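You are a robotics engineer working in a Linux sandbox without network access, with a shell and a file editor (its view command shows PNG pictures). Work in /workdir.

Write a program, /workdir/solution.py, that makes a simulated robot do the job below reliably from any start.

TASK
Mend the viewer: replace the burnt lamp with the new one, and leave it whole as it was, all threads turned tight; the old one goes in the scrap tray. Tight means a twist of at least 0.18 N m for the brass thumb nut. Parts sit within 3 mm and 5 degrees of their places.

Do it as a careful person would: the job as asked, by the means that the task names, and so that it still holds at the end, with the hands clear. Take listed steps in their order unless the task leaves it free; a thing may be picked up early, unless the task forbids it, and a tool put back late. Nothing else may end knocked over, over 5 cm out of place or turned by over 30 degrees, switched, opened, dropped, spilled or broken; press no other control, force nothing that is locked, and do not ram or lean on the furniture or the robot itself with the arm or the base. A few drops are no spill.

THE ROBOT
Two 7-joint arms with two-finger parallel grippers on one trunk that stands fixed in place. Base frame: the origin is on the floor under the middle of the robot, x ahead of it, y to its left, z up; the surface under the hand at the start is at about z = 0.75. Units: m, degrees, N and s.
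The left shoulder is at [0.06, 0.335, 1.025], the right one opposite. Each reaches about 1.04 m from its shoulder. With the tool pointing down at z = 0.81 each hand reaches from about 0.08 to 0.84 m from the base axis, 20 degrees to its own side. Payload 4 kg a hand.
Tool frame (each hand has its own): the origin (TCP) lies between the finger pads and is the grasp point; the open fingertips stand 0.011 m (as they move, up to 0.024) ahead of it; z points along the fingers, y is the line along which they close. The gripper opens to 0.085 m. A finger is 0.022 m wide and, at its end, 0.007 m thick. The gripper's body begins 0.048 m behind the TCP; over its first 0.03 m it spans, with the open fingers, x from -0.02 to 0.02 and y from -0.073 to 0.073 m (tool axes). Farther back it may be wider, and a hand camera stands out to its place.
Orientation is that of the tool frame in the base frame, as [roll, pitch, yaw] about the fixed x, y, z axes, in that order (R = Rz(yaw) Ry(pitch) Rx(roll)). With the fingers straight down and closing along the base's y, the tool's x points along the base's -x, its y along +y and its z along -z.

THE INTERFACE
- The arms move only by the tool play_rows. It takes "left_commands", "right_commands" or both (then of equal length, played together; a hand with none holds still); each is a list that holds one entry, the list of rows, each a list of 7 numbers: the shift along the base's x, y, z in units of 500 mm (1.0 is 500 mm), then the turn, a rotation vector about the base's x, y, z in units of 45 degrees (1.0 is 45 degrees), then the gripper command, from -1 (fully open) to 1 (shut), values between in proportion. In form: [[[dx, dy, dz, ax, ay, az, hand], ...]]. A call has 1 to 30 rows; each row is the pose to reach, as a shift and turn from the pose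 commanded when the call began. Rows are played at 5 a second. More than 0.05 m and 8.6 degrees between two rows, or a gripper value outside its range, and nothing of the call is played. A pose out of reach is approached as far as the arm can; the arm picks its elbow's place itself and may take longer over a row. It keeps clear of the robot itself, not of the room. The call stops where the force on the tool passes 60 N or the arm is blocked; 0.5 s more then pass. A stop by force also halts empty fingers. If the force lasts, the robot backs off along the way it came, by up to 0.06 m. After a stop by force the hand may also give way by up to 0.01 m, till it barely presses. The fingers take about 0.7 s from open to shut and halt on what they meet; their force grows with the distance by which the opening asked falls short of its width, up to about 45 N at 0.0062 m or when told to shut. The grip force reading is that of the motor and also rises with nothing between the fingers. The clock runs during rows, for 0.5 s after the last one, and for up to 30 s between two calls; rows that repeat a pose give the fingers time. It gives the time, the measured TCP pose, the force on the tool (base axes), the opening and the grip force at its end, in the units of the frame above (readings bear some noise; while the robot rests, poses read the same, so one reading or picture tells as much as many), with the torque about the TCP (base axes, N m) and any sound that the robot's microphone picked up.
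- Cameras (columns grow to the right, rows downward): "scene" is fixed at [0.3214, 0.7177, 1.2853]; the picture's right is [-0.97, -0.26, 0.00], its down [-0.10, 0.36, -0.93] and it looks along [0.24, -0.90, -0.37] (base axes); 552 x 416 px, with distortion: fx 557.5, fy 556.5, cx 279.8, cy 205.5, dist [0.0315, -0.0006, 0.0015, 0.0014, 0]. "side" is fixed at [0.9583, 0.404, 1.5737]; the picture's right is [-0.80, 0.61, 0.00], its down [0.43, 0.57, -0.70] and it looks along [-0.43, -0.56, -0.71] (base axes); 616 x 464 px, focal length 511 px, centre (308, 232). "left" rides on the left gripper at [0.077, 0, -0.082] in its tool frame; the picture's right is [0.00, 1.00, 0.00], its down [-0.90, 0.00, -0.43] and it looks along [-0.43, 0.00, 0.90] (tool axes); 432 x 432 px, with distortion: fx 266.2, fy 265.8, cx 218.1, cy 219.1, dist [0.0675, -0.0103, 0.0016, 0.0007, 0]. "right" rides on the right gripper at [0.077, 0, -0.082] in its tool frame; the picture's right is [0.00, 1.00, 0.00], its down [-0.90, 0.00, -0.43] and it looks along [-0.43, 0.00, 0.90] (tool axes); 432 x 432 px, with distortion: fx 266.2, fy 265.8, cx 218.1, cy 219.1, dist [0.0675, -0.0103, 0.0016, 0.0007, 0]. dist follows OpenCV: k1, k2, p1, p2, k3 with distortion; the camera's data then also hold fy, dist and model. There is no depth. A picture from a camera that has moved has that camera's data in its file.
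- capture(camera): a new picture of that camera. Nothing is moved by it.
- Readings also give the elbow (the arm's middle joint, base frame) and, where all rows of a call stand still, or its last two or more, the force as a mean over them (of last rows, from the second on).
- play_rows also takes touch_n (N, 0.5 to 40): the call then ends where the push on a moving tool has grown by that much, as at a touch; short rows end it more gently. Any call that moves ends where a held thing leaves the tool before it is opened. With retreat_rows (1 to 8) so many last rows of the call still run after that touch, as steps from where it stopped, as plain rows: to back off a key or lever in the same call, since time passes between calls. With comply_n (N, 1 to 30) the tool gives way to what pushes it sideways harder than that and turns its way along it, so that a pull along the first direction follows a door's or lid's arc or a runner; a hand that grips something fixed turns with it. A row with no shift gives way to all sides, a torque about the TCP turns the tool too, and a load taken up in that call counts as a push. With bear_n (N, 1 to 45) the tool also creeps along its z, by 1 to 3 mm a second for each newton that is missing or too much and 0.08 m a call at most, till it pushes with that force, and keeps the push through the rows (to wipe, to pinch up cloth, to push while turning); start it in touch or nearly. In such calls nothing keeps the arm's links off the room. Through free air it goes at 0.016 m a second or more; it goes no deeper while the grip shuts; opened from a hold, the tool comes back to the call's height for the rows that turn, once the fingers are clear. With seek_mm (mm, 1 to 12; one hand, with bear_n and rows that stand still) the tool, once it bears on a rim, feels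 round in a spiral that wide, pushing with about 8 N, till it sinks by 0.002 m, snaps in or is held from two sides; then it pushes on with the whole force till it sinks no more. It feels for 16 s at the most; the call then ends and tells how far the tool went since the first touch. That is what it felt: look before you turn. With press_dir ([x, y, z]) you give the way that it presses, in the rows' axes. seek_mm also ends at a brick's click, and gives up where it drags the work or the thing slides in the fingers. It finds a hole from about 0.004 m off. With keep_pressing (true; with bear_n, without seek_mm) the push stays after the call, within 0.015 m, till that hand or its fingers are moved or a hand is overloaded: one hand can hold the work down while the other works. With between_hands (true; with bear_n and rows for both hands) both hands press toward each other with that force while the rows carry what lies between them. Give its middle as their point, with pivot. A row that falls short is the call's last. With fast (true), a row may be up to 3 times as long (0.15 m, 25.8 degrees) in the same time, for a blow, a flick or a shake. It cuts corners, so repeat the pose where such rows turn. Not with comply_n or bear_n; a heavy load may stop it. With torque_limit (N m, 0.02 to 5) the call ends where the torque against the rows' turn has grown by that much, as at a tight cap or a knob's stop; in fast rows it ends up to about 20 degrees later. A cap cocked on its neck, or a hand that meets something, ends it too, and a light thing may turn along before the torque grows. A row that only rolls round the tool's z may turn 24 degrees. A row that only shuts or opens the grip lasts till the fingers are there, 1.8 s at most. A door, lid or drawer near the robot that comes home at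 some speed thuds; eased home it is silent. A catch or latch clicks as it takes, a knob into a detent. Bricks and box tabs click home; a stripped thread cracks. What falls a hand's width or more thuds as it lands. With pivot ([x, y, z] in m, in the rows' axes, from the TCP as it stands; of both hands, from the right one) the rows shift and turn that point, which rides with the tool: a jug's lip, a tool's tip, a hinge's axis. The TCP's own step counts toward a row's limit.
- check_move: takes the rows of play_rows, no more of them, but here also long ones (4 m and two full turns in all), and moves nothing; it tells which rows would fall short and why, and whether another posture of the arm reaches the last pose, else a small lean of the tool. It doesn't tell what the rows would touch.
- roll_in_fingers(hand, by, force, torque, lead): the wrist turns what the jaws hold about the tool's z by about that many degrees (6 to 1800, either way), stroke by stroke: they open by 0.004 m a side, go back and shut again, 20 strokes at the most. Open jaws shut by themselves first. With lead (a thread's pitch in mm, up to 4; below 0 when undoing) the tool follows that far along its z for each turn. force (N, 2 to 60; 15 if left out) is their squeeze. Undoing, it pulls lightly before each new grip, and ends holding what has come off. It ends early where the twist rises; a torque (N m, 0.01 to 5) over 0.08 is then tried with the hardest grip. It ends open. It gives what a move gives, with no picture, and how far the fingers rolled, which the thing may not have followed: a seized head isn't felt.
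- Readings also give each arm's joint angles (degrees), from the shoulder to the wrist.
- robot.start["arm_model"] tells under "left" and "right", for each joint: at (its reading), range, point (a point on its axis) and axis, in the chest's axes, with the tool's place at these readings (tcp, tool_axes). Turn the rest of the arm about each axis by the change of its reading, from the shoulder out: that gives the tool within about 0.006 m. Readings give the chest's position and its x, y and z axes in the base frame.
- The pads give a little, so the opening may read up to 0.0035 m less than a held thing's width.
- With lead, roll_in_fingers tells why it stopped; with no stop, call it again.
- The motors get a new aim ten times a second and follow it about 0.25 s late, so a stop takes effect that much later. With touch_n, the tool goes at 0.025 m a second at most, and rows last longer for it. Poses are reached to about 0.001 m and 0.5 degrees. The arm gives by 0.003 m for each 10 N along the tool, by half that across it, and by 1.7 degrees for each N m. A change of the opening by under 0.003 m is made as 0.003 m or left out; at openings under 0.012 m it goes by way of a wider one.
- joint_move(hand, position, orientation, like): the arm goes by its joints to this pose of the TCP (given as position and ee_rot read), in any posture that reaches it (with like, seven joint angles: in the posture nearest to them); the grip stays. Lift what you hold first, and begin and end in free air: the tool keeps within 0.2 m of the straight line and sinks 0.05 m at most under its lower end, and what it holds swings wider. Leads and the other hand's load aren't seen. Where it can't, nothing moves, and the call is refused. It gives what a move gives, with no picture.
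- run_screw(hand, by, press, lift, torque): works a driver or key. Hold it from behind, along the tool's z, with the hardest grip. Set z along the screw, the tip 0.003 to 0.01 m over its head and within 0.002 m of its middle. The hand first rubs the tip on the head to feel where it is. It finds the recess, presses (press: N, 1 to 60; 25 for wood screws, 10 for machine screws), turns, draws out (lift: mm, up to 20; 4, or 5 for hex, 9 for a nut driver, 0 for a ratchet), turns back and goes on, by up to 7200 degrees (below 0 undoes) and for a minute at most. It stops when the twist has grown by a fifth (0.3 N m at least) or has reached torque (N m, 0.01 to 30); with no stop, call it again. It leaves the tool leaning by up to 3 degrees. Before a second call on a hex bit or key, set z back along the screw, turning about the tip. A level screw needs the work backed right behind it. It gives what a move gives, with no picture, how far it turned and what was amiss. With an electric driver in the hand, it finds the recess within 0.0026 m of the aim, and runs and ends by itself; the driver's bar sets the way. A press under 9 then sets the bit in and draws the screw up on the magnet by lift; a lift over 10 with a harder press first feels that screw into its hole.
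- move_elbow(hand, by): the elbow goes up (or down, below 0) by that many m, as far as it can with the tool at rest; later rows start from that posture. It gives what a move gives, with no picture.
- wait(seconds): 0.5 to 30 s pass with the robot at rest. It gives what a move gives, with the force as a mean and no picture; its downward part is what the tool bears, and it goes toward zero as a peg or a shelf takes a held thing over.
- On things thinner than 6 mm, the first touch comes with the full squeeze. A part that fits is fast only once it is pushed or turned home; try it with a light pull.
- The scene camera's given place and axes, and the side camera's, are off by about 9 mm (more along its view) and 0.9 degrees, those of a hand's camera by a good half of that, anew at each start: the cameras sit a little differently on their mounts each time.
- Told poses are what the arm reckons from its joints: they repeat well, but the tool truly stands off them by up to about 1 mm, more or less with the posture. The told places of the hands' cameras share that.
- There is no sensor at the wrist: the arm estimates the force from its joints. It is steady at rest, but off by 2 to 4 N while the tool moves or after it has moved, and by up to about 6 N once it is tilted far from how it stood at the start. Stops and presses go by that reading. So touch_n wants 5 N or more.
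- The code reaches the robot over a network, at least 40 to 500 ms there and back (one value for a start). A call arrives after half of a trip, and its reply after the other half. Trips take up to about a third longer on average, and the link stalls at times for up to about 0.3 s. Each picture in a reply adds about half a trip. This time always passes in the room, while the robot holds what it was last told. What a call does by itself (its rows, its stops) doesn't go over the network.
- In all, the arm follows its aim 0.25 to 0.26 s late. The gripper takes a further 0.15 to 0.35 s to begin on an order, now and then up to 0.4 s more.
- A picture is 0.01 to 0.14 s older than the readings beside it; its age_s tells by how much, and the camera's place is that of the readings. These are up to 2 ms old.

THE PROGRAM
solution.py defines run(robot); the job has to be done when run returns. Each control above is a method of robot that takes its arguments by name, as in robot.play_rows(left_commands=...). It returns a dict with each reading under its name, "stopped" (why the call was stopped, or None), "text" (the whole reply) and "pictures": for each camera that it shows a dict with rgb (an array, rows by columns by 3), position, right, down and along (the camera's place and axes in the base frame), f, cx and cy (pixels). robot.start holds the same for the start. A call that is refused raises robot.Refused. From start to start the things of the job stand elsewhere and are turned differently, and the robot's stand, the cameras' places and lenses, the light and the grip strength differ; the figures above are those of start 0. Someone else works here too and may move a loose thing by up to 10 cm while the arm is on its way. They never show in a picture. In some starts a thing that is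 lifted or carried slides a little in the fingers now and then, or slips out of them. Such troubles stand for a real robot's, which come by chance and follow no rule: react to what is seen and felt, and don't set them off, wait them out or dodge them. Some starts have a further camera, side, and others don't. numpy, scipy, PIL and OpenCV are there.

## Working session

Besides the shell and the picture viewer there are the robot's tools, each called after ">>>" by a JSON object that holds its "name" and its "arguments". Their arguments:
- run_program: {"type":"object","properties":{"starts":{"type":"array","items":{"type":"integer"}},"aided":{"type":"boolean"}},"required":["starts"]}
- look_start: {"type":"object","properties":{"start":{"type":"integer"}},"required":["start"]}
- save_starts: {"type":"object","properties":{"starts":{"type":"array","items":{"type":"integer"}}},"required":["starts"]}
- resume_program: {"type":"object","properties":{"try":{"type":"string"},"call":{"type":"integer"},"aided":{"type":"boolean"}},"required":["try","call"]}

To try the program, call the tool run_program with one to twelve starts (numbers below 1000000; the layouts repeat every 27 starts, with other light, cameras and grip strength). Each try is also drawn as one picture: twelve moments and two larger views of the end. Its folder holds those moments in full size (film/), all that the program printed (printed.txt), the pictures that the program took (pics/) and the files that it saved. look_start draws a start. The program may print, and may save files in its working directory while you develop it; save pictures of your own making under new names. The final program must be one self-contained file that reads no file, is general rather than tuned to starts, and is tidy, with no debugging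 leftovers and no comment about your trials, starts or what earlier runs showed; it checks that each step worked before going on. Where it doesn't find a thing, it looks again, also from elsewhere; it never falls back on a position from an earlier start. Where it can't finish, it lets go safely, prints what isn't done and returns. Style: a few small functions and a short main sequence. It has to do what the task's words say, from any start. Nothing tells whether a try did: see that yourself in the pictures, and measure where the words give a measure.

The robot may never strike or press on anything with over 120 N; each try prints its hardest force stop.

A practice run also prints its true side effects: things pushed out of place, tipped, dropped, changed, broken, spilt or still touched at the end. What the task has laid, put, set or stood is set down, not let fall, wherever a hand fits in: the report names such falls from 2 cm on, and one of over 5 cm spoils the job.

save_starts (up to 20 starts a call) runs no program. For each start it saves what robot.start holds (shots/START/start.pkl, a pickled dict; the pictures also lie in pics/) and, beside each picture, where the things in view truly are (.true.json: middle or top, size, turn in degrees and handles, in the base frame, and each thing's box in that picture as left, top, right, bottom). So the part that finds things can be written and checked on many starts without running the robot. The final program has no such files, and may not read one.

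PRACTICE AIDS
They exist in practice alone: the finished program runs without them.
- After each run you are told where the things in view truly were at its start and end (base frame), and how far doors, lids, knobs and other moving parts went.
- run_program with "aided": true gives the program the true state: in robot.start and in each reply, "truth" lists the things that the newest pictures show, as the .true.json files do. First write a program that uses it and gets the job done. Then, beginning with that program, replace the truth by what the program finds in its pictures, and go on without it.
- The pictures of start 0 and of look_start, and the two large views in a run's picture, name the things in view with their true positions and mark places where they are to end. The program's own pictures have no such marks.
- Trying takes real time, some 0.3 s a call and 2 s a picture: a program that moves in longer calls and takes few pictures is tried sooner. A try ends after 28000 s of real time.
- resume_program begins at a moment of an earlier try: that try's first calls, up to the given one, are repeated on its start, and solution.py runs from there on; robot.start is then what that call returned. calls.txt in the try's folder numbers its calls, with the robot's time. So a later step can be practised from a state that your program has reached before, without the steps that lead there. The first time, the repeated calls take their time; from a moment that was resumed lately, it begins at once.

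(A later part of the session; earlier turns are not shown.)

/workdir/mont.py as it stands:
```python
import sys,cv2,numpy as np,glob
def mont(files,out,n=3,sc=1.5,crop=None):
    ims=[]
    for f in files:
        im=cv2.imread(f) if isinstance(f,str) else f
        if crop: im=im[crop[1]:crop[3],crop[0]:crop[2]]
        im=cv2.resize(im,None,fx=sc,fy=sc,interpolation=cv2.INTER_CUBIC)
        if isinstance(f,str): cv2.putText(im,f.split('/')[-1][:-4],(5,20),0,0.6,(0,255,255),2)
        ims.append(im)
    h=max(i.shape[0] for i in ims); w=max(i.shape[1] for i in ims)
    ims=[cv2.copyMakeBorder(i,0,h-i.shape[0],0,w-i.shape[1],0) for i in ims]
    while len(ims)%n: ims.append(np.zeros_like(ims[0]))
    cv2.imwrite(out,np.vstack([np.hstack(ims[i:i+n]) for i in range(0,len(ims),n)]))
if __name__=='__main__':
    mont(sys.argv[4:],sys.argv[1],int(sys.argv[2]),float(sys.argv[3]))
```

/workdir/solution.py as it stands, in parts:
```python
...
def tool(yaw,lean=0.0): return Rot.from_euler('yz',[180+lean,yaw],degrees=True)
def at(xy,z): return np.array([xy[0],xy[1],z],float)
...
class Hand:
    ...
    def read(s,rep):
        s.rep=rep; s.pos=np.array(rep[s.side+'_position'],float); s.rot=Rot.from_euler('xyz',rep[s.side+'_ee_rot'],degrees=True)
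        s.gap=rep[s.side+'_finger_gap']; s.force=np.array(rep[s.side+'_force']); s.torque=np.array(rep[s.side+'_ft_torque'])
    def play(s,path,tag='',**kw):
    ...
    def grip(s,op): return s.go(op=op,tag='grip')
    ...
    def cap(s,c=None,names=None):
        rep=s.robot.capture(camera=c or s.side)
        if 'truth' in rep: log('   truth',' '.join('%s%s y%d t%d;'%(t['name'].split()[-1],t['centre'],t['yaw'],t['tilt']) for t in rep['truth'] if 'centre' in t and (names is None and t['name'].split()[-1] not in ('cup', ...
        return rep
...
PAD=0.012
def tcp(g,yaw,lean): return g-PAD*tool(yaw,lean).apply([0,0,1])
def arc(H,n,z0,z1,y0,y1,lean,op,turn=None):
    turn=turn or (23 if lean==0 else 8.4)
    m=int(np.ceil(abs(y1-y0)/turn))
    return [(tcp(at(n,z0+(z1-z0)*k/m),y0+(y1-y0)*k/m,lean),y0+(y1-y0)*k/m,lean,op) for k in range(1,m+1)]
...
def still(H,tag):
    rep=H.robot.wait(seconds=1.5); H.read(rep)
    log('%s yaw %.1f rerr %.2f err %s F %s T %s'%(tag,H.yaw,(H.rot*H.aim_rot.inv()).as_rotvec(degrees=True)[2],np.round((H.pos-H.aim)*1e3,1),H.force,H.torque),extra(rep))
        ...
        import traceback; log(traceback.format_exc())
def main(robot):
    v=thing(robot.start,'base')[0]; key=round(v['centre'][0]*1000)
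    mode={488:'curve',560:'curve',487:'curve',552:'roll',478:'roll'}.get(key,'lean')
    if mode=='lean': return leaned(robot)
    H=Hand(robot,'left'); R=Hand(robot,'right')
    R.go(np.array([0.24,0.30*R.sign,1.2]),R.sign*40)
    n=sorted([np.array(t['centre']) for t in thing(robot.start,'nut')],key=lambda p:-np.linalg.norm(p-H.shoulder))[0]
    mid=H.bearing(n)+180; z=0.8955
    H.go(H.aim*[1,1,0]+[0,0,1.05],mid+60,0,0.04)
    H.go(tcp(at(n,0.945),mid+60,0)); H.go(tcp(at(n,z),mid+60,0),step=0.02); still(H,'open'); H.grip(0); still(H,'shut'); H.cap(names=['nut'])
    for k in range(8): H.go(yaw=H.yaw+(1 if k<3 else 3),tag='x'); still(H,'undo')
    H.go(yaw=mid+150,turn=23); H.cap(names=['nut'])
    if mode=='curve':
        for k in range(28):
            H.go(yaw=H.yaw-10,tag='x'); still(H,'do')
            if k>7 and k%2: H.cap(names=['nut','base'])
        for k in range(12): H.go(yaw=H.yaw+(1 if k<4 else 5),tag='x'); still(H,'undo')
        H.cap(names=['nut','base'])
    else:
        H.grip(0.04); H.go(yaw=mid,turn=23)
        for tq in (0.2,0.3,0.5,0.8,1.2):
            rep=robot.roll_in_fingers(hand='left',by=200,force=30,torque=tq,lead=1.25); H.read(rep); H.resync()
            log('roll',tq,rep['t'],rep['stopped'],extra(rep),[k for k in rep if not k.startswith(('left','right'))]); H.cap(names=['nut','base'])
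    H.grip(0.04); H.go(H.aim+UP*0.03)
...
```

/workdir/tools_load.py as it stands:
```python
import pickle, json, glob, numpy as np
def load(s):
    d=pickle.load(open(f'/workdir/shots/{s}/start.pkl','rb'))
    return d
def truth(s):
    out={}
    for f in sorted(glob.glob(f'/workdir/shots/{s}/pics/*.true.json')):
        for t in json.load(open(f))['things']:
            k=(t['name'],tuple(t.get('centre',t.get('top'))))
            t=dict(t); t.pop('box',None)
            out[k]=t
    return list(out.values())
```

View /workdir/runs/009_start13/film.png

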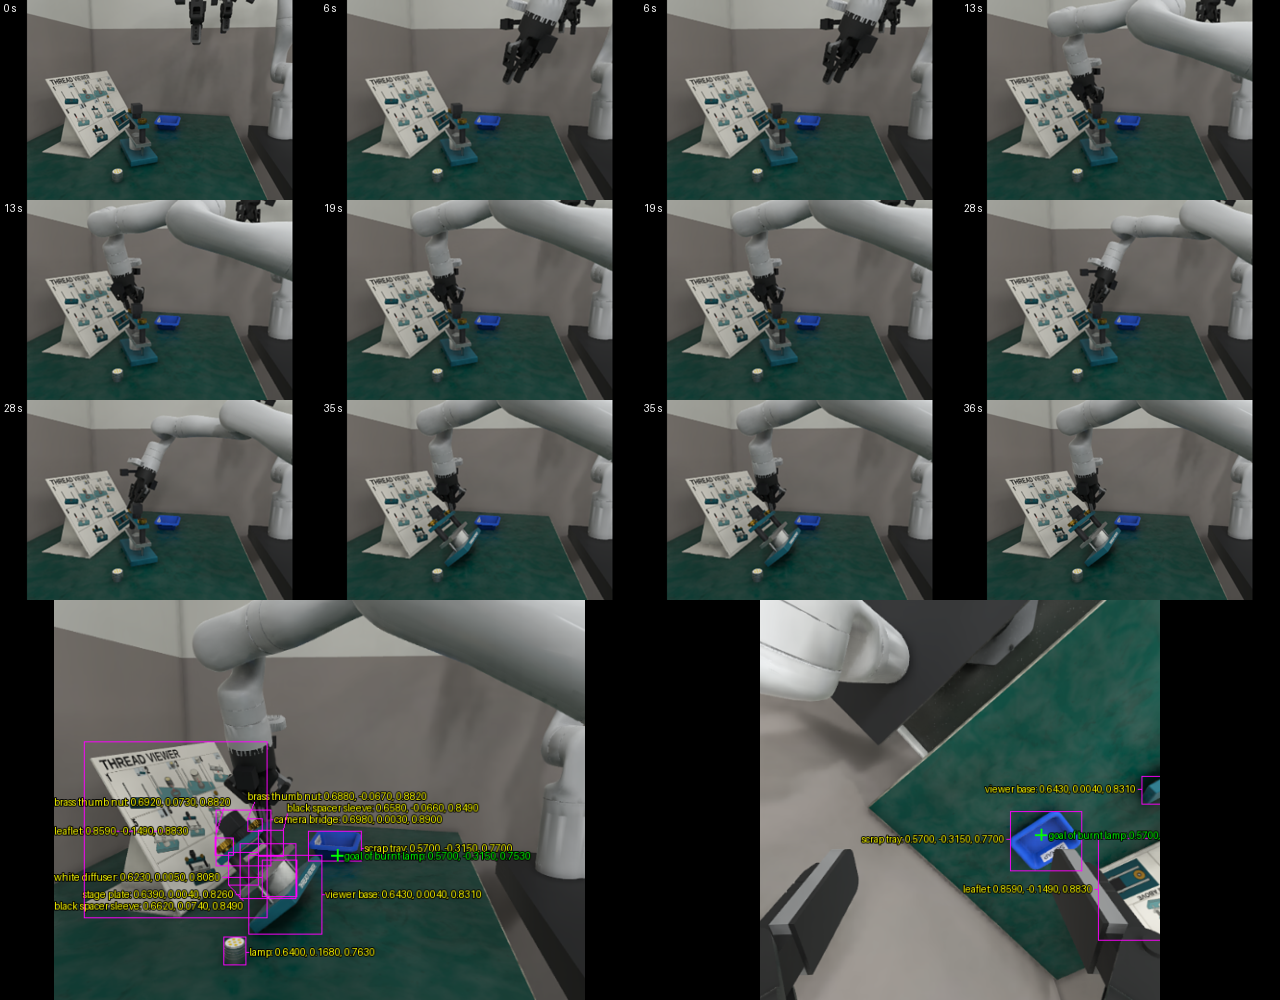

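```bash
cd /workdir && tail -6 runs/009_start13/calls.txt | cut -c1-150; cp solution.py exp9.py; python3 - <<'E'
src=open('/workdir/exp9.py').read()
src=src[:src.index('def main(robot)')]+'''def main(robot):
    H=Hand(robot,'left'); n=np.array([0.672,-0.065,0.889]); lean=25; lo,hi=74.83157917874053,218.83157917874053
    z=0.882+0.003+0.0105*np.cos(np.radians(lean))+0.011*abs(np.sin(np.radians(lean)))+0.00125*128/360
    H.aim,H.aim_rot,H.yaw,H.lean=tcp(at(n,z),hi,lean),tool(hi,lean),hi,lean
    H.cap('scene',names=['nut','base'])
    H.play([(H.aim,H.yaw,lean,0.04)]+arc(H,n,z,z,hi,lo,lean,0.04),'back')
    H.cap('scene',names=['nut','base']); H.cap(); still(H,'w'); H.cap('scene',names=['nut','base'])
    H.grip(0); H.cap('scene',names=['nut','base']); H.cap()
'''
open('/workdir/solution.py','w').write(src)
E
```

```text
15 22.3 s play_rows
16 23.3 s play_rows
17 23.6 s capture
18 27.9 s play_rows
19 32.7 s play_rows
20 35.2 s play_rows
```

>>> {"name": "resume_program", "arguments": {"try": "009_start13", "call": 18, "aided": true}}

```text
start 13: the program ran to its end; ended at 39 s after 9 calls; force stops 0; side effects: ls nut1 is still touched; picture: runs/010_start13/film.png
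truly, at the start (base frame, m): viewer base middle [0.635, -0.006, 0.821], turned -58.0 degrees; lamp middle [0.64, 0.168, 0.763], turned 122.0 degrees; white diffuser middle [0.635, -0.006, 0.79], turned -58.0 degrees; stage plate middle [0.635, -0.006, 0.814], turned -58.0 degrees; camera bridge middle [0.635, -0.006, 0.901], turned -58.0 degrees; black spacer sleeve middle [0.598, 0.054, 0.845], turned -58.0 degrees; black spacer sleeve middle [0.672, -0.065, 0.845], turned -58.0 degrees; brass thumb nut middle [0.598, 0.054, 0.889], turned -58.0 degrees; brass thumb nut middle [0.672, -0.065, 0.889], turned -58.0 degrees; scrap tray top [0.57, -0.315, 0.753], turned 90.0 degrees
truly, at the end (base frame, m): viewer base middle [0.637, 0.004, 0.832], turned -92.0 degrees; lamp middle [0.64, 0.168, 0.763], turned 122.0 degrees; white diffuser middle [0.619, 0.004, 0.808], turned -92.0 degrees; stage plate middle [0.634, 0.004, 0.826], turned -92.0 degrees; camera bridge middle [0.688, 0.002, 0.895], turned -92.0 degrees; black spacer sleeve middle [0.655, 0.073, 0.851], turned -92.0 degrees; black spacer sleeve middle [0.651, -0.067, 0.851], turned -92.0 degrees; brass thumb nut middle [0.682, 0.072, 0.886], turned -92.0 degrees; brass thumb nut middle [0.678, -0.068, 0.886], turned 58.0 degrees; scrap tray top [0.57, -0.315, 0.753], turned 90.0 degrees; leaflet middle [0.859, -0.149, 0.883], turned -94.0 degrees; scrap tray middle [0.57, -0.315, 0.77], turned -90.0 degrees
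```

```bash
cd /workdir && cat runs/010_start13/log.txt | sed -E 's/ +/ /g' | cut -c1-230; python3 mont.py v/a.jpg 3 1.0 runs/010_start13/pics/*.png; ls runs/010_start13/pics/*.png
```

```text
init 218.95758002240333 25.100033522726047 0.0015805155702156048
 truth base[0.635, -0.006, 0.821] y-58 t0; nut[0.598, 0.054, 0.889] y-58 t0; nut[0.672, -0.065, 0.89] y85 t0;
l back t 33.3 (5.4) aim [ 0.6733 -0.0601 0.9105] y75 l25 err [-3.1 -4. 3.7] rerr [-0.7 0.3 -0.5] F [-5.7 0. 2.7] T [-0.05 0.05 0.29] gap 0.0408 1 J [16, 69, -36, 23, 9, 85, 76] 
 truth base[0.633, 0.004, 0.832] y-92 t35; nut[0.674, 0.072, 0.888] y-92 t35; nut[0.669, -0.068, 0.889] y54 t35;
 truth base[0.633, 0.004, 0.832] y-92 t35; lamp[0.64, 0.168, 0.763] y122 t0; diffuser[0.615, 0.005, 0.807] y-92 t35; plate[0.629, 0.004, 0.827] y-92 t35; bridge[0.679, 0.003, 0.898] y-92 t35; sleeve[0.649, 0.074, 0.852] y-92 t35; 
w yaw 74.8 rerr -0.47 err [-3.2 -4.1 3.6] F [-5.7 -0.2 2.5] T [-0.07 0.06 0.31] 
 truth base[0.632, 0.004, 0.832] y-92 t35; nut[0.674, 0.072, 0.889] y-92 t35; nut[0.669, -0.067, 0.889] y54 t35;
l grip t 38.3 (1.8) aim [ 0.6733 -0.0601 0.9105] y75 l25 err [-0.1 -2.6 8.8] rerr [-0.5 -0.2 -0.3] F [-3.4 1.1 6.5] T [-0.04 -0.03 0.17] gap 0.0112 29 J [16, 69, -36, 22, 9, 86, 76] 
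 truth base[0.637, 0.004, 0.832] y-92 t38; nut[0.682, 0.072, 0.886] y-92 t38; nut[0.678, -0.068, 0.886] y58 t38;
 truth base[0.637, 0.004, 0.832] y-92 t38; lamp[0.64, 0.168, 0.763] y122 t0; diffuser[0.619, 0.004, 0.808] y-92 t38; plate[0.634, 0.004, 0.826] y-92 t38; bridge[0.688, 0.002, 0.895] y-92 t38; sleeve[0.655, 0.073, 0.851] y-92 t38; 
runs/010_start13/pics/024_scene.png
runs/010_start13/pics/027_scene.png
runs/010_start13/pics/028_left.png
runs/010_start13/pics/030_scene.png
runs/010_start13/pics/032_scene.png
runs/010_start13/pics/033_left.png
```

View /workdir/v/a.jpg

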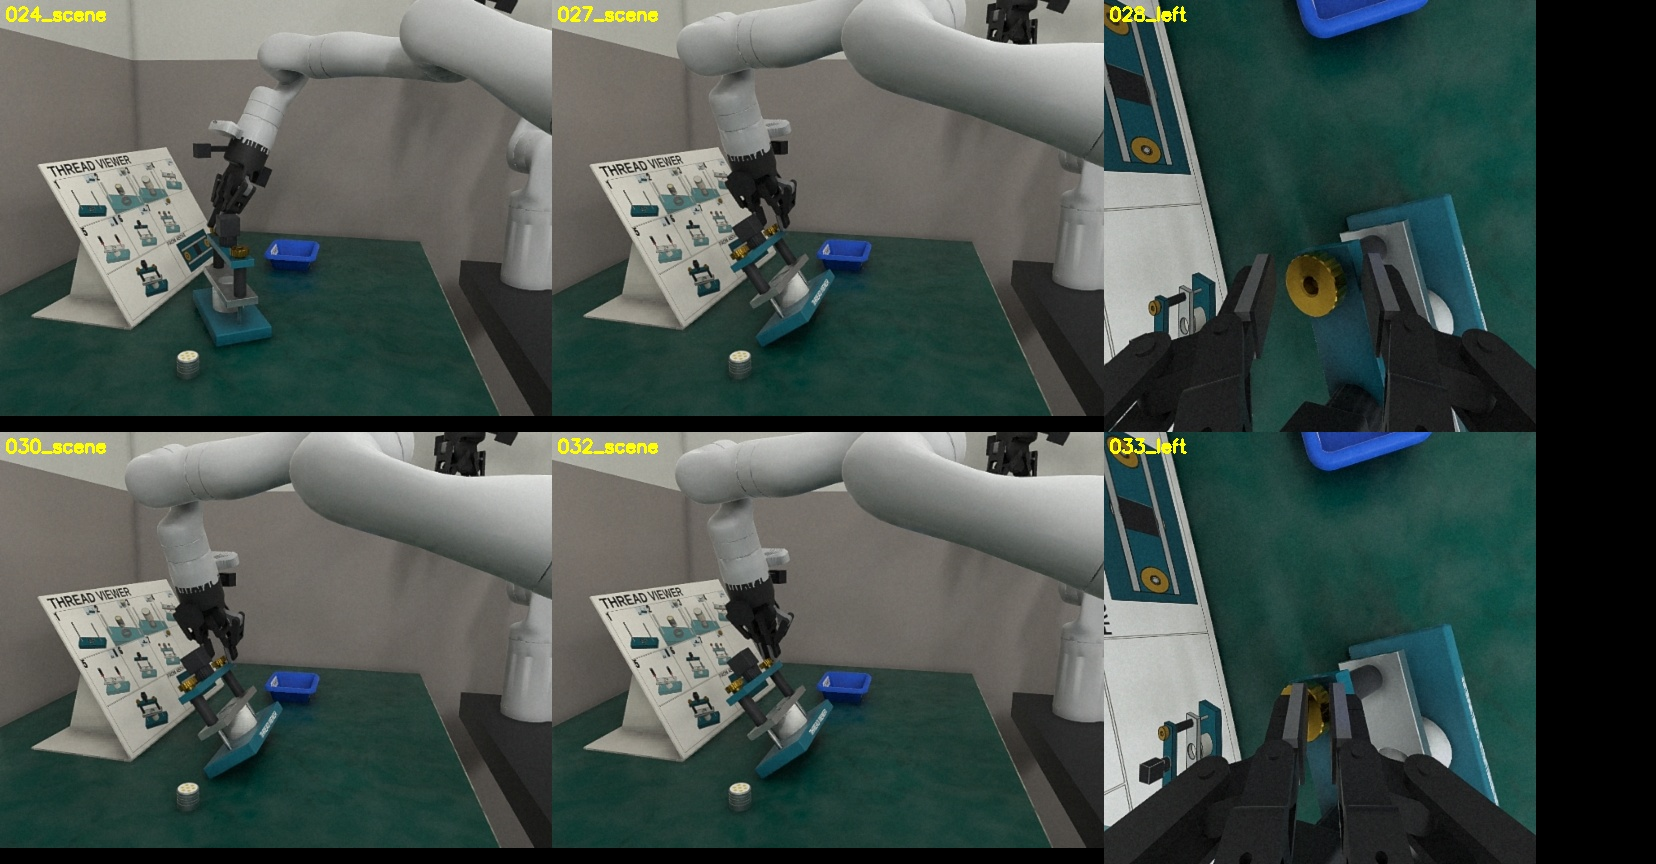

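```bash
cd /workdir && cat > lib2.py <<'E'
import numpy as np, cv2, traceback
from scipy.spatial.transform import Rotation as Rot
np.set_printoptions(suppress=True,precision=4,linewidth=200)
LOG=open('log.txt','w')
def log(*a): print(*a,file=LOG,flush=True)
def extra(rep): return ' | '.join(l for l in rep['text'].split('\n') if not l.startswith(('t:','left_','right_','chest','left joints','right joints')))[:200]
def thing(rep,name): return [t for t in rep['truth'] if t['name'].endswith(name)]
def tlog(rep,names=None):
    if 'truth' in rep: log('   truth',' '.join('%s%s y%d t%d;'%(t['name'].split()[-1],t['centre'],t['yaw'],t['tilt']) for t in rep['truth'] if 'centre' in t and (t['name'].split()[-1] in names if names else t['name'].split()[-1] not in ('cup','leaflet','roller'))))
UP=np.array([0,0,1.0]); SHOULDER=np.array([0.06,0.335,1.025]); WRIST=np.array([0,0,-0.3095]); REACH=0.724; PAD=np.array([0,0,0.012])
def tool(yaw,lean=0.0): return Rot.from_euler('yz',[180+lean,yaw],degrees=True)
def at(xy,z): return np.array([xy[0],xy[1],z],float)
def bearing(p): return np.degrees(np.arctan2(p[1]-SHOULDER[1],p[0]-SHOULDER[0]))
def wound(yaw,p): return bearing(p)+(yaw-bearing(p))%360
def posed(point,yaw,lean,tip):
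    rot,tilt=tool(yaw,lean),0.0
    axis=np.cross(point-SHOULDER,UP); axis/=np.linalg.norm(axis)
    for _ in range(6):
        r=Rot.from_rotvec(axis*tilt)*rot
        over=np.linalg.norm(point+r.apply(WRIST-tip)-SHOULDER)-REACH
        if over<1e-5: break
        tilt+=over/0.34
    return point-r.apply(tip),r,np.degrees(tilt)
class Arm:
    def __init__(s,robot):
        s.robot=robot; s.tip=PAD; s.read(robot.start); s.lean=0; s.opening=0.085; s.yaw=0; s.resync(); s.yaw=wound(s.yaw,s.point)
    def read(s,rep):
        s.rep=rep; s.pos=np.array(rep['left_position'],float); s.rot=Rot.from_euler('xyz',rep['left_ee_rot'],degrees=True)
        s.gap=rep['left_finger_gap']; s.force=np.array(rep['left_force']); s.torque=np.array(rep['left_ft_torque'])
    def resync(s):
        s.aim,s.aim_rot=s.pos,s.rot; s.point=s.pos+s.rot.apply(s.tip)
        y=s.rot.apply([0,1,0]); s.yaw=wound(np.degrees(np.arctan2(-y[0],y[1])),s.point)
    def play(s,path,tag='',**kw):
        for k in range(0,len(path),30):
            rows,last=[],np.zeros(3)
            for point,yaw,lean,op in path[k:k+30]:
                p,r,tilt=posed(point,yaw,lean,s.tip)
                v=(r*s.aim_rot.inv()).as_rotvec(degrees=True); n=np.linalg.norm(v)
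                if n>1e-6 and np.linalg.norm(v*(1-360/n)-last)<np.linalg.norm(v-last): v=v*(1-360/n)
                last=v
                rows.append([*map(float,(p-s.aim)/0.5),*map(float,v/45),float(np.clip(1-op/0.0425,-1,1))])
            t0=s.rep['t']
            rep=s.robot.play_rows(left_commands=[rows],**kw); s.read(rep)
            s.aim,s.aim_rot,s.point,s.yaw,s.lean,s.opening=p,r,point,yaw,lean,op
            log('l %-8s t %.1f (%.1f) aim %s y%.0f l%.0f e%.1f err %s rerr %s F %s T %s gap %.4f %.0f J %s'%(tag,rep['t'],rep['t']-t0,point,yaw,lean,tilt,np.round((s.pos-p)*1e3,1),np.round((s.rot*r.inv()).as_rotvec(degrees=True),1),s.force,s.torque,s.gap,rep['left_finger_force'],[int(j) for j in rep['left_joint angles']]),extra(rep))
            if rep['stopped'] or 'out of reach' in rep['text'] or 'bear_n' in kw:
                s.resync()
                if 'bear_n' not in kw: return False
        return True
    def line(s,point=None,yaw=None,lean=None,op=None,step=0.035,turn=7.0):
        point=s.point if point is None else point; yaw=s.yaw if yaw is None else yaw; lean=s.lean if lean is None else lean; op=s.opening if op is None else op
        n=int(max(1,np.ceil(np.linalg.norm(point-s.point)/step),np.ceil(np.hypot(yaw-s.yaw,lean-s.lean)/turn)))
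        return [(s.point+(point-s.point)*k/n,s.yaw+(yaw-s.yaw)*k/n,s.lean+(lean-s.lean)*k/n,op) for k in range(1,n+1)]
    def go(s,point=None,yaw=None,lean=None,op=None,step=0.035,turn=7.0,tag='',**kw): return s.play(s.line(point,yaw,lean,op,step,turn),tag,**kw)
    def grip(s,op): return s.go(op=op,tag='grip')
    def cap(s,c='left',names=None):
        rep=s.robot.capture(camera=c); tlog(rep,names); return rep
def park_right(robot):
    d=np.array([0.24,-0.30,1.2])-robot.start['right_position']; n=max(5,int(np.linalg.norm(d)/0.04)+1)
    robot.play_rows(right_commands=[[[*map(float,d*k/n/0.5),0,0,-40/45*k/n,-1] for k in range(1,n+1)]])
def run(robot):
    try: main(robot)
    except Exception: log(traceback.format_exc())
E
cat lib2.py - > solution.py <<'E'
def main(robot):
    H=Arm(robot); park_right(robot)
    n=sorted([np.array(t['centre']) for t in thing(robot.start,'nut')],key=lambda p:-np.linalg.norm(p-SHOULDER))[0]
    soft=int(robot.start['pictures']['left']['rgb'].sum())%2; shut=0.0275 if soft else 0
    e=posed(at(n,0.897),0,0,PAD)[2]; z=z0=0.8955+0.02*np.sin(np.radians(e)); log('plan soft',soft,'ease',e)
    mid=bearing(n)+180; lo,hi=mid-135,mid+135
    H.go(at(H.point,1.05),lo,0,0.044); H.go(at(n,0.94),step=0.025); H.go(at(n,z),step=0.015)
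    def stroke(y0,y1,z1,shut,**kw):
        if abs(H.yaw-y0)>1:
            H.grip(0.044); H.go(H.point+UP*0.003); H.go(yaw=y0,turn=23,tag='back'); H.go(H.point-UP*0.003)
        H.grip(shut); return H.go(at(n,z1),y1,turn=23,tag='turn',**kw)
    for k in range(7):
        z+=0.00125*0.75; stroke(lo,hi,z,shut); H.cap(names=['nut','base'])
    for k in range(6):
        z+=0.00125*0.375; stroke(lo,mid,z,shut)
        p=H.pos[2]; H.go(H.point+UP*0.004,tag='pull'); H.cap(names=['nut','base'])
        if H.pos[2]-p>0.0028: break
        H.go(H.point-UP*0.004)
    else: return
    H.go(H.point+UP*0.008); H.cap(names=['nut'])
    z=z0+0.0055; H.go(at(n,z),step=0.003,tag='down'); H.cap(names=['nut'])
    z-=0.0004; stroke(mid,lo,z,shut); H.cap(names=['nut'])
    for k in range(10):
        z=max(z0,z-0.00125*0.75); stroke(hi,lo,z,shut if k<7 else 0); H.cap(names=['nut','base'])
    for k in range(2):
        H.grip(0.044); H.go(yaw=mid+30,turn=23); H.grip(0); H.go(yaw=mid-30,turn=6,tag='check',torque_limit=0.2)
    H.cap(names=['nut','base']); H.grip(0.044); H.go(H.point+UP*0.04)
E
```

```text
(no output)
```

>>> {"name": "run_program", "arguments": {"starts": [4,31,58,13,40,5,24], "aided": true}}

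```text
start 4: the program ran to its end; ended at 217 s after 103 calls; force stops 0; side effects: ls nut0 is still touched; picture: runs/011_start4/film.png
truly, at the start (base frame, m): viewer base middle [0.664, -0.021, 0.821], turned -171.0 degrees; lamp middle [0.76, 0.163, 0.763], turned 111.0 degrees; white diffuser middle [0.664, -0.021, 0.79], turned -171.0 degrees; stage plate middle [0.664, -0.021, 0.814], turned -171.0 degrees; camera bridge middle [0.664, -0.021, 0.901], turned -171.0 degrees; black spacer sleeve middle [0.733, -0.01, 0.845], turned -171.0 degrees; black spacer sleeve middle [0.594, -0.031, 0.845], turned -171.0 degrees; brass thumb nut middle [0.733, -0.01, 0.889], turned -171.0 degrees; brass thumb nut middle [0.594, -0.031, 0.889], turned -171.0 degrees; scrap tray top [0.57, -0.265, 0.753], turned 90.0 degrees; scrap tray middle [0.57, -0.265, 0.77], turned -90.0 degrees
truly, at the end (base frame, m): viewer base middle [0.663, -0.019, 0.821], turned -170.0 degrees; lamp middle [0.76, 0.163, 0.763], turned 111.0 degrees; white diffuser middle [0.663, -0.019, 0.79], turned -170.0 degrees; stage plate middle [0.663, -0.019, 0.814], turned -170.0 degrees; camera bridge middle [0.663, -0.02, 0.901], turned -170.0 degrees; black spacer sleeve middle [0.732, -0.007, 0.845], turned -170.0 degrees; black spacer sleeve middle [0.595, -0.032, 0.845], turned -170.0 degrees; brass thumb nut middle [0.732, -0.007, 0.898], turned -71.0 degrees; brass thumb nut middle [0.594, -0.032, 0.89], turned -170.0 degrees; scrap tray top [0.57, -0.265, 0.753], turned 90.0 degrees; leaflet middle [0.931, 0.053, 0.883], turned -87.0 degrees; scrap tray middle [0.57, -0.265, 0.77], turned -90.0 degrees

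start 31: the program ran to its end; ended at 170 s after 103 calls; force stops 0; side effects: ls nut0 is still touched; picture: runs/011_start31/film.png
truly, at the start (base frame, m): viewer base middle [0.664, -0.02, 0.821], turned -171.0 degrees; lamp middle [0.76, 0.163, 0.763], turned 111.0 degrees; white diffuser middle [0.664, -0.02, 0.79], turned -171.0 degrees; stage plate middle [0.664, -0.02, 0.814], turned -171.0 degrees; camera bridge middle [0.664, -0.02, 0.901], turned -171.0 degrees; black spacer sleeve middle [0.733, -0.01, 0.845], turned -171.0 degrees; black spacer sleeve middle [0.594, -0.031, 0.845], turned -171.0 degrees; brass thumb nut middle [0.733, -0.01, 0.889], turned -171.0 degrees; brass thumb nut middle [0.594, -0.031, 0.889], turned -171.0 degrees; scrap tray top [0.57, -0.265, 0.753], turned 90.0 degrees; scrap tray middle [0.57, -0.265, 0.77], turned -90.0 degrees
truly, at the end (base frame, m): viewer base middle [0.663, -0.02, 0.821], turned -171.0 degrees; lamp middle [0.76, 0.163, 0.763], turned 111.0 degrees; white diffuser middle [0.663, -0.02, 0.79], turned -171.0 degrees; stage plate middle [0.663, -0.02, 0.814], turned -171.0 degrees; camera bridge middle [0.663, -0.02, 0.901], turned -171.0 degrees; black spacer sleeve middle [0.732, -0.009, 0.845], turned -171.0 degrees; black spacer sleeve middle [0.594, -0.032, 0.845], turned -171.0 degrees; brass thumb nut middle [0.733, -0.01, 0.897], turned -72.0 degrees; brass thumb nut middle [0.594, -0.032, 0.889], turned -172.0 degrees; scrap tray top [0.57, -0.265, 0.753], turned 90.0 degrees; leaflet middle [0.931, 0.053, 0.883], turned -87.0 degrees; scrap tray middle [0.57, -0.265, 0.77], turned -90.0 degrees

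start 58: the program ran to its end; ended at 336 s after 163 calls; force stops 0; side effects: none; picture: runs/011_start58/film.png
truly, at the start (base frame, m): viewer base middle [0.664, -0.021, 0.821], turned -171.0 degrees; lamp middle [0.76, 0.163, 0.763], turned 111.0 degrees; white diffuser middle [0.664, -0.021, 0.79], turned -171.0 degrees; stage plate middle [0.664, -0.021, 0.814], turned -171.0 degrees; camera bridge middle [0.664, -0.021, 0.901], turned -171.0 degrees; black spacer sleeve middle [0.733, -0.01, 0.845], turned -171.0 degrees; black spacer sleeve middle [0.594, -0.031, 0.845], turned -171.0 degrees; brass thumb nut middle [0.733, -0.01, 0.889], turned -171.0 degrees; brass thumb nut middle [0.594, -0.031, 0.889], turned -171.0 degrees; scrap tray top [0.57, -0.265, 0.753], turned 90.0 degrees
truly, at the end (base frame, m): viewer base middle [0.687, -0.03, 0.821], turned -173.0 degrees; lamp middle [0.76, 0.163, 0.763], turned 111.0 degrees; white diffuser middle [0.688, -0.03, 0.79], turned -173.0 degrees; stage plate middle [0.688, -0.03, 0.814], turned -173.0 degrees; camera bridge middle [0.688, -0.03, 0.901], turned -173.0 degrees; black spacer sleeve middle [0.757, -0.021, 0.845], turned -172.0 degrees; black spacer sleeve middle [0.618, -0.039, 0.845], turned -173.0 degrees; brass thumb nut middle [0.757, -0.021, 0.889], turned -121.0 degrees; brass thumb nut middle [0.618, -0.039, 0.889], turned -161.0 degrees; scrap tray top [0.57, -0.265, 0.753], turned 90.0 degrees; leaflet middle [0.931, 0.053, 0.883], turned -87.0 degrees; scrap tray middle [0.57, -0.265, 0.77], turned -90.0 degrees

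start 13: the program ran to its end; ended at 394 s after 190 calls; force stops 0; side effects: none; picture: runs/011_start13/film.png
truly, at the start (base frame, m): viewer base middle [0.635, -0.006, 0.821], turned -58.0 degrees; lamp middle [0.64, 0.168, 0.763], turned 122.0 degrees; white diffuser middle [0.635, -0.006, 0.79], turned -58.0 degrees; stage plate middle [0.635, -0.006, 0.814], turned -58.0 degrees; camera bridge middle [0.635, -0.006, 0.901], turned -58.0 degrees; black spacer sleeve middle [0.598, 0.054, 0.845], turned -58.0 degrees; black spacer sleeve middle [0.672, -0.065, 0.845], turned -58.0 degrees; brass thumb nut middle [0.598, 0.054, 0.889], turned -58.0 degrees; brass thumb nut middle [0.672, -0.065, 0.889], turned -58.0 degrees; scrap tray top [0.57, -0.315, 0.753], turned 90.0 degrees
truly, at the end (base frame, m): viewer base middle [0.635, -0.006, 0.821], turned -58.0 degrees; lamp middle [0.64, 0.168, 0.763], turned 122.0 degrees; white diffuser middle [0.635, -0.006, 0.79], turned -58.0 degrees; stage plate middle [0.635, -0.006, 0.814], turned -58.0 degrees; camera bridge middle [0.635, -0.006, 0.901], turned -59.0 degrees; black spacer sleeve middle [0.598, 0.054, 0.845], turned -58.0 degrees; black spacer sleeve middle [0.672, -0.065, 0.845], turned -58.0 degrees; brass thumb nut middle [0.598, 0.054, 0.889], turned -58.0 degrees; brass thumb nut middle [0.672, -0.065, 0.889], turned 25.0 degrees; scrap tray top [0.57, -0.315, 0.753], turned 90.0 degrees; leaflet middle [0.859, -0.149, 0.883], turned -94.0 degrees; scrap tray middle [0.57, -0.315, 0.77], turned -90.0 degrees

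start 40: the program ran to its end; ended at 370 s after 163 calls; force stops 0; side effects: none; picture: runs/011_start40/film.png
truly, at the start (base frame, m): viewer base middle [0.635, -0.006, 0.821], turned -58.0 degrees; lamp middle [0.64, 0.168, 0.763], turned 122.0 degrees; white diffuser middle [0.635, -0.006, 0.79], turned -58.0 degrees; stage plate middle [0.635, -0.006, 0.814], turned -58.0 degrees; camera bridge middle [0.635, -0.006, 0.901], turned -58.0 degrees; black spacer sleeve middle [0.598, 0.054, 0.845], turned -58.0 degrees; black spacer sleeve middle [0.672, -0.065, 0.845], turned -58.0 degrees; brass thumb nut middle [0.598, 0.054, 0.889], turned -58.0 degrees; brass thumb nut middle [0.672, -0.065, 0.889], turned -58.0 degrees; scrap tray top [0.57, -0.315, 0.753], turned 90.0 degrees; scrap tray middle [0.57, -0.315, 0.77], turned -90.0 degrees
truly, at the end (base frame, m): viewer base middle [0.635, -0.006, 0.821], turned -58.0 degrees; lamp middle [0.64, 0.168, 0.763], turned 122.0 degrees; white diffuser middle [0.635, -0.006, 0.79], turned -58.0 degrees; stage plate middle [0.635, -0.006, 0.814], turned -58.0 degrees; camera bridge middle [0.635, -0.006, 0.901], turned -58.0 degrees; black spacer sleeve middle [0.598, 0.054, 0.845], turned -58.0 degrees; black spacer sleeve middle [0.672, -0.065, 0.845], turned -58.0 degrees; brass thumb nut middle [0.598, 0.054, 0.889], turned -58.0 degrees; brass thumb nut middle [0.672, -0.066, 0.889], turned -26.0 degrees; scrap tray top [0.57, -0.315, 0.753], turned 90.0 degrees; leaflet middle [0.859, -0.149, 0.883], turned -94.0 degrees; scrap tray middle [0.57, -0.315, 0.77], turned -90.0 degrees

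start 5: the program ran to its end; ended at 342 s after 154 calls; force stops 0; side effects: none; picture: runs/011_start5/film.png
truly, at the start (base frame, m): viewer base middle [0.672, -0.024, 0.821], turned -109.0 degrees; lamp middle [0.548, -0.014, 0.763], turned -68.0 degrees; white diffuser middle [0.672, -0.024, 0.79], turned -109.0 degrees; stage plate middle [0.672, -0.024, 0.814], turned -109.0 degrees; camera bridge middle [0.672, -0.024, 0.901], turned -109.0 degrees; black spacer sleeve middle [0.695, 0.042, 0.845], turned -109.0 degrees; black spacer sleeve middle [0.65, -0.091, 0.845], turned -109.0 degrees; brass thumb nut middle [0.695, 0.042, 0.889], turned -109.0 degrees; brass thumb nut middle [0.65, -0.091, 0.889], turned -109.0 degrees; scrap tray top [0.523, -0.156, 0.753], turned -87.0 degrees; scrap tray middle [0.523, -0.156, 0.77], turned 93.0 degrees
truly, at the end (base frame, m): viewer base middle [0.672, -0.024, 0.821], turned -109.0 degrees; lamp middle [0.548, -0.014, 0.763], turned -68.0 degrees; white diffuser middle [0.672, -0.024, 0.79], turned -109.0 degrees; stage plate middle [0.672, -0.024, 0.814], turned -109.0 degrees; camera bridge middle [0.672, -0.025, 0.901], turned -109.0 degrees; black spacer sleeve middle [0.695, 0.042, 0.845], turned -109.0 degrees; black spacer sleeve middle [0.65, -0.091, 0.845], turned -109.0 degrees; brass thumb nut middle [0.695, 0.042, 0.889], turned -109.0 degrees; brass thumb nut middle [0.65, -0.091, 0.889], turned 156.0 degrees; scrap tray top [0.523, -0.156, 0.753], turned -87.0 degrees; scrap tray middle [0.523, -0.156, 0.77], turned 93.0 degrees; leaflet middle [0.864, -0.092, 0.883], turned -88.0 degrees

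start 24: the program ran to its end; ended at 303 s after 154 calls; force stops 0; side effects: none; picture: runs/011_start24/film.png
truly, at the start (base frame, m): viewer base middle [0.693, 0.141, 0.821], turned -64.0 degrees; lamp middle [0.54, 0.029, 0.763], turned -12.0 degrees; white diffuser middle [0.693, 0.141, 0.79], turned -64.0 degrees; stage plate middle [0.693, 0.141, 0.814], turned -64.0 degrees; camera bridge middle [0.693, 0.141, 0.901], turned -64.0 degrees; black spacer sleeve middle [0.662, 0.204, 0.845], turned -64.0 degrees; black spacer sleeve middle [0.724, 0.079, 0.845], turned -64.0 degrees; brass thumb nut middle [0.662, 0.204, 0.889], turned -64.0 degrees; brass thumb nut middle [0.724, 0.079, 0.889], turned -64.0 degrees; scrap tray top [0.567, -0.101, 0.753], turned 47.0 degrees
truly, at the end (base frame, m): viewer base middle [0.693, 0.141, 0.821], turned -64.0 degrees; lamp middle [0.54, 0.029, 0.763], turned -12.0 degrees; white diffuser middle [0.693, 0.141, 0.79], turned -64.0 degrees; stage plate middle [0.693, 0.141, 0.814], turned -64.0 degrees; camera bridge middle [0.693, 0.141, 0.901], turned -64.0 degrees; black spacer sleeve middle [0.662, 0.204, 0.845], turned -64.0 degrees; black spacer sleeve middle [0.724, 0.078, 0.845], turned -64.0 degrees; brass thumb nut middle [0.662, 0.204, 0.889], turned -64.0 degrees; brass thumb nut middle [0.724, 0.078, 0.889], turned -148.0 degrees; scrap tray top [0.567, -0.101, 0.753], turned 47.0 degrees; leaflet middle [0.917, -0.052, 0.883], turned -84.0 degrees; scrap tray middle [0.567, -0.101, 0.77], turned -133.0 degrees; red catch cup middle [0.745, 0.485, 0.771], turned -90.0 degrees; yellow catch cup middle [0.655, 0.485, 0.771], turned -90.0 degrees
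```

```bash
cd /workdir && cat > ana.py <<'E'
import sys,re
for d in sys.argv[1:]:
    out=[]
    for l in open('runs/'+d+'/log.txt'):
        if l.startswith('plan'): out.append(l.strip()[:24])
        if 'truth' in l:
            ns=re.findall(r'nut\[(\S+), (\S+), (\S+)\] y(-?\d+) t(\d+)',l)
            if ns: n=max(ns,key=lambda n:(float(n[0])-0.06)**2+(float(n[1])-0.335)**2); out.append('%s/%s%s'%(n[2][2:],n[3],'t'+n[4] if n[4]!='0' else ''))
        m=re.match(r'l (turn|pull|check|down|back) +t \S+ \((\S+)\).*? err \[(.*?)\].*F \[(.*?)\]',l)
        if m:
            e=[float(x) for x in m[3].split()]
            if m[1]=='turn': out.append('T%s(%.0f,%.0f)'%(m[2],(e[0]**2+e[1]**2)**.5,e[2]))
            elif m[1]!='back': out.append(m[1]+'%.1f'%e[2]+('STOP' if 'stopped' in l else ''))
        if 'crack' in l or 'reach' in l: out.append('!!')
    print(d,' '.join(out)); print()
E
python3 ana.py 011_start{4,31,58,13,40,5,24}; grep -E '^l (turn|back)' runs/011_start5/log.txt | head -3 | sed -E 's/aim.*gap/gap/'
```

```text
011_start4 plan soft 0 ease 10.2501 T5.5(4,1) 89/93 T5.5(5,0) 891/4 T5.5(6,0) 892/-86 T5.5(6,-2) 893/-175 T5.5(6,1) 894/94 T5.7(5,-2) 895/5 T5.5(5,-2) 896/-85 T3.2(6,-0) pull-4.3 896/48 T3.1(5,0) pull-3.6 897/168 T3.1(6,1) pull-3.2 897/-72t3 T3.1(6,-1) pull-4.7 897/48t2 T3.1(6,-0) pull-4.4 897/169t2 T3.1(6,-0) pull-3.9 898/-71t2

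011_start31 plan soft 1 ease 10.2501 T2.8(8,3) 894/-115t8 T2.5(7,7) 89/-39 T5.2(1,10) 891/-155 T5.3(2,-0) 892/123 T5.1(2,0) 893/33 T5.1(2,0) 893/-57 T5.2(2,0) 894/-147 T2.7(2,0) pull-4.0 895/-13 T2.7(2,-1) pull-4.4 895/122 T2.8(2,-0) pull-3.9 896/-103 T2.8(0,2) pull-2.3 896/19 T3.0(2,-1) pull-5.1 897/161 T2.8(2,0) pull-2.5 898/-72t3

011_start58 plan soft 1 ease 10.2501 T5.4(4,0) 89/93 T5.3(3,1) 891/3 T5.3(3,0) 892/-87 T5.2(3,0) 893/-177 T5.3(3,0) 894/93 T5.4(3,0) 895/3 T5.3(3,0) 896/-87 T3.7(2,-0) pull-4.1 896/47 T3.5(1,1) pull-2.9 897/167 T2.9(1,-1) pull-0.4 902/-43t2 91/-43t2 down0.7 897/-42 T3.0(3,-1) 896/-179 T5.2(1,-2) 895/-88 T5.3(2,-2) 895/2 T5.3(2,-2) 894/92 T5.3(2,-1) 893/-178 T5.3(7,1) 892/-87t1 T5.3(4,-3) 891/32 T5.3(4,-3) 89/122 T5.3(3,0) 889/-79 T5.4(3,1) 889/-96 T5.3(3,1) 889/-101 check-0.5STOP check1.0STOP 889/-121

011_start13 plan soft 0 ease 5.89013 T5.4(1,-0) 89/-152 T5.5(1,-2) 891/118 T5.4(1,-1) 892/28 T5.4(1,-1) 893/-62 T5.5(1,-0) 894/-152 T5.5(1,-2) 895/118 T5.4(1,-2) 896/28 T3.0(2,0) pull-3.9 896/162 T3.0(2,-0) pull-4.2 897/-60 T3.0(2,-0) pull-2.6 899/74t1 T3.1(2,0) pull-3.0 898/-149t4 T3.0(2,-0) pull-4.1 897/-17t1 T3.0(1,0) pull0.2 901/120t4 909/120t4 down3.6 897/122 T3.0(1,2) 896/-11 T5.5(1,-1) 895/85 T5.4(0,-1) 895/175 T5.4(1,-1) 894/-95 T5.4(0,-1) 893/-5 T5.4(0,-1) 892/85 T5.4(1,-1) 891/175 T5.4(1,-1) 89/-95 T5.4(1,-2) 889/31 T5.4(1,1) 889/27 T5.4(1,1) 889/25 check0.4STOP check0.1STOP 889/25

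011_start40 plan soft 1 ease 5.89013 T5.6(1,-1) 89/-152 T5.5(1,-1) 891/118 T5.4(1,-1) 892/28 T5.5(1,-1) 893/-62 T5.5(1,-1) 894/-152 T6.2(0,-2) 895/118 T5.4(1,-1) 896/28 T3.0(0,-1) pull-5.3 896/162 T3.1(1,-2) pull-6.2 897/-61 T3.3(2,-0) pull-1.1 902/72t7 91/72t7 down0.4 897/72 T3.1(1,-1) 896/-64 T5.6(0,-1) 895/26 T5.4(1,-1) 894/116 T6.4(0,-1) 894/-154 T6.3(0,-2) 893/-64 T5.4(0,-1) 892/26 T5.5(0,-1) 891/116 T6.2(0,-1) 89/-154 T5.5(1,-2) 889/-17 T5.6(1,1) 889/-23 T5.5(1,-2) 889/-26 check0.1STOP check-0.1STOP 889/-26

011_start5 plan soft 1 ease 5.29633 T5.4(1,-2) 89/167 T5.4(1,-1) 891/85 T6.2(0,-1) 892/-5 T6.2(0,-1) 893/-95 T5.4(1,-1) 894/175 T6.2(0,-1) 895/85 T5.4(1,-1) 896/-5 T3.1(1,-1) pull-4.7 896/130 T3.1(1,0) pull-0.3 901/-93t1 91/-93t1 down1.6 897/-94 T3.2(0,0) 896/131 T5.4(0,-1) 895/-141 T5.5(0,-1) 894/-56 T6.2(0,-1) 894/24 T5.4(1,-0) 893/113 T5.4(1,-1) 892/-157 T5.4(1,-1) 891/-67 T5.4(1,-1) 89/23 T5.5(2,-2) 889/163 T5.4(1,0) 889/157 T5.5(1,1) 889/155 check0.4STOP check0.1STOP 889/155

011_start24 plan soft 1 ease 2.47560 T5.3(0,-1) 89/-152 T5.2(0,-2) 891/122 T5.2(1,-1) 892/38 T5.2(1,-1) 893/-51 T5.3(1,-0) 894/-141 T5.3(1,-1) 895/130 T5.3(1,0) 896/39 T2.8(1,-1) pull-5.2 896/175 T2.8(1,-0) pull0.1 901/-48t1 908/-49t1 down0.9 897/-45 T2.9(1,0) 896/-177 T5.2(1,-1) 895/-82 T5.2(0,0) 895/9 T5.1(1,-0) 894/98 T5.3(0,-0) 893/-172 T5.2(1,-0) 892/-81 T5.4(0,-0) 891/9 T5.3(0,-1) 89/99 T5.2(1,-2) 889/-140 T5.3(0,-2) 889/-147 T5.1(0,1) 889/-148 check-0.3STOP check-0.2STOP 889/-148

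l turn     t 15.6 (5.4) gap 0.0299 19 J [41, 65, 33, 24, -30, 88, -127] 
l back     t 23.9 (5.4) gap 0.0441 0 J [31, 66, -25, 21, 23, 88, 130] 
l turn     t 31.8 (5.4) gap 0.0293 18 J [41, 65, 35, 23, -32, 89, -127] 
```

```bash
cd /workdir && python3 - <<'E'
from tools_load import *
from mont import mont
import cv2
ims=[cv2.cvtColor(load(s)['pictures']['left']['rgb'],cv2.COLOR_RGB2BGR) for s in (1,2,4,5,9,11,13,15,16,18,19,20,22,24,26)]
mont(ims,'v/a.jpg',5,0.85)
for s in (0,1,2,3,4,5): d=load(s); print(d['left_position'],d['left_ee_rot'],d['right_position'],d['chest position'],{k:(v if np.size(v)<6 else '') for k,v in d['pictures']['left'].items() if k in('f','fy','cx','cy','dist')})
print(np.ptp([load(s)['left_position'] for s in range(27)],axis=0),np.min([load(s)['left_position'] for s in range(27)],axis=0),np.ptp([load(s)['right_position'] for s in range(27)],axis=0),np.min([load(s)['right_position'] for s in range(27)],axis=0))
E
```

```text
[0.4367, 0.1443, 1.0874] [-180.0, 0.0, -180.0] [0.3317, -0.1775, 1.1803] [0.0001, 0.0001, 1.0248] {'f': 266.2, 'cx': 218.1, 'cy': 219.1, 'fy': 265.8, 'dist': array([ 0.0675, -0.0103,  0.0016,  0.0007,  0.    ])}
[0.407, 0.2131, 1.1465] [-179.9, 0.0, -179.9] [0.4289, -0.1653, 1.1213] [-0.0, 0.0001, 1.0248] {'f': 266.2, 'cx': 218.1, 'cy': 219.1, 'fy': 265.8, 'dist': array([ 0.0675, -0.0103,  0.0016,  0.0007,  0.    ])}
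[0.3908, 0.243, 1.1749] [-179.9, 0.1, -179.9] [0.3623, -0.101, 1.1814] [-0.0001, 0.0, 1.0249] {'f': 266.2, 'cx': 218.1, 'cy': 219.1, 'fy': 265.8, 'dist': array([ 0.0675, -0.0103,  0.0016,  0.0007,  0.    ])}
[0.3425, 0.1557, 1.2097] [180.0, 0.0, -179.9] [0.4079, -0.2104, 1.1321] [-0.0, 0.0003, 1.0246] {'f': 266.2, 'cx': 218.1, 'cy': 219.1, 'fy': 265.8, 'dist': array([ 0.0675, -0.0103,  0.0016,  0.0007,  0.    ])}
[0.4292, 0.1649, 1.1213] [-180.0, 0.0, -180.0] [0.4192, -0.1881, 1.1229] [-0.0, 0.0, 1.0247] {'f': 266.2, 'cx': 218.1, 'cy': 219.1, 'fy': 265.8, 'dist': array([ 0.0675, -0.0103,  0.0016,  0.0007,  0.    ])}
[0.4461, 0.1119, 1.0875] [180.0, 0.0, -179.9] [0.4199, -0.1878, 1.1501] [0.0, -0.0001, 1.0247] {'f': 266.2, 'cx': 218.1, 'cy': 219.1, 'fy': 265.8, 'dist': array([ 0.0675, -0.0103,  0.0016,  0.0007,  0.    ])}
[0.1125 0.22   0.1226] [0.3391 0.0861 1.0871] [0.1384 0.2495 0.1032] [ 0.3102 -0.3076  1.1091]
```

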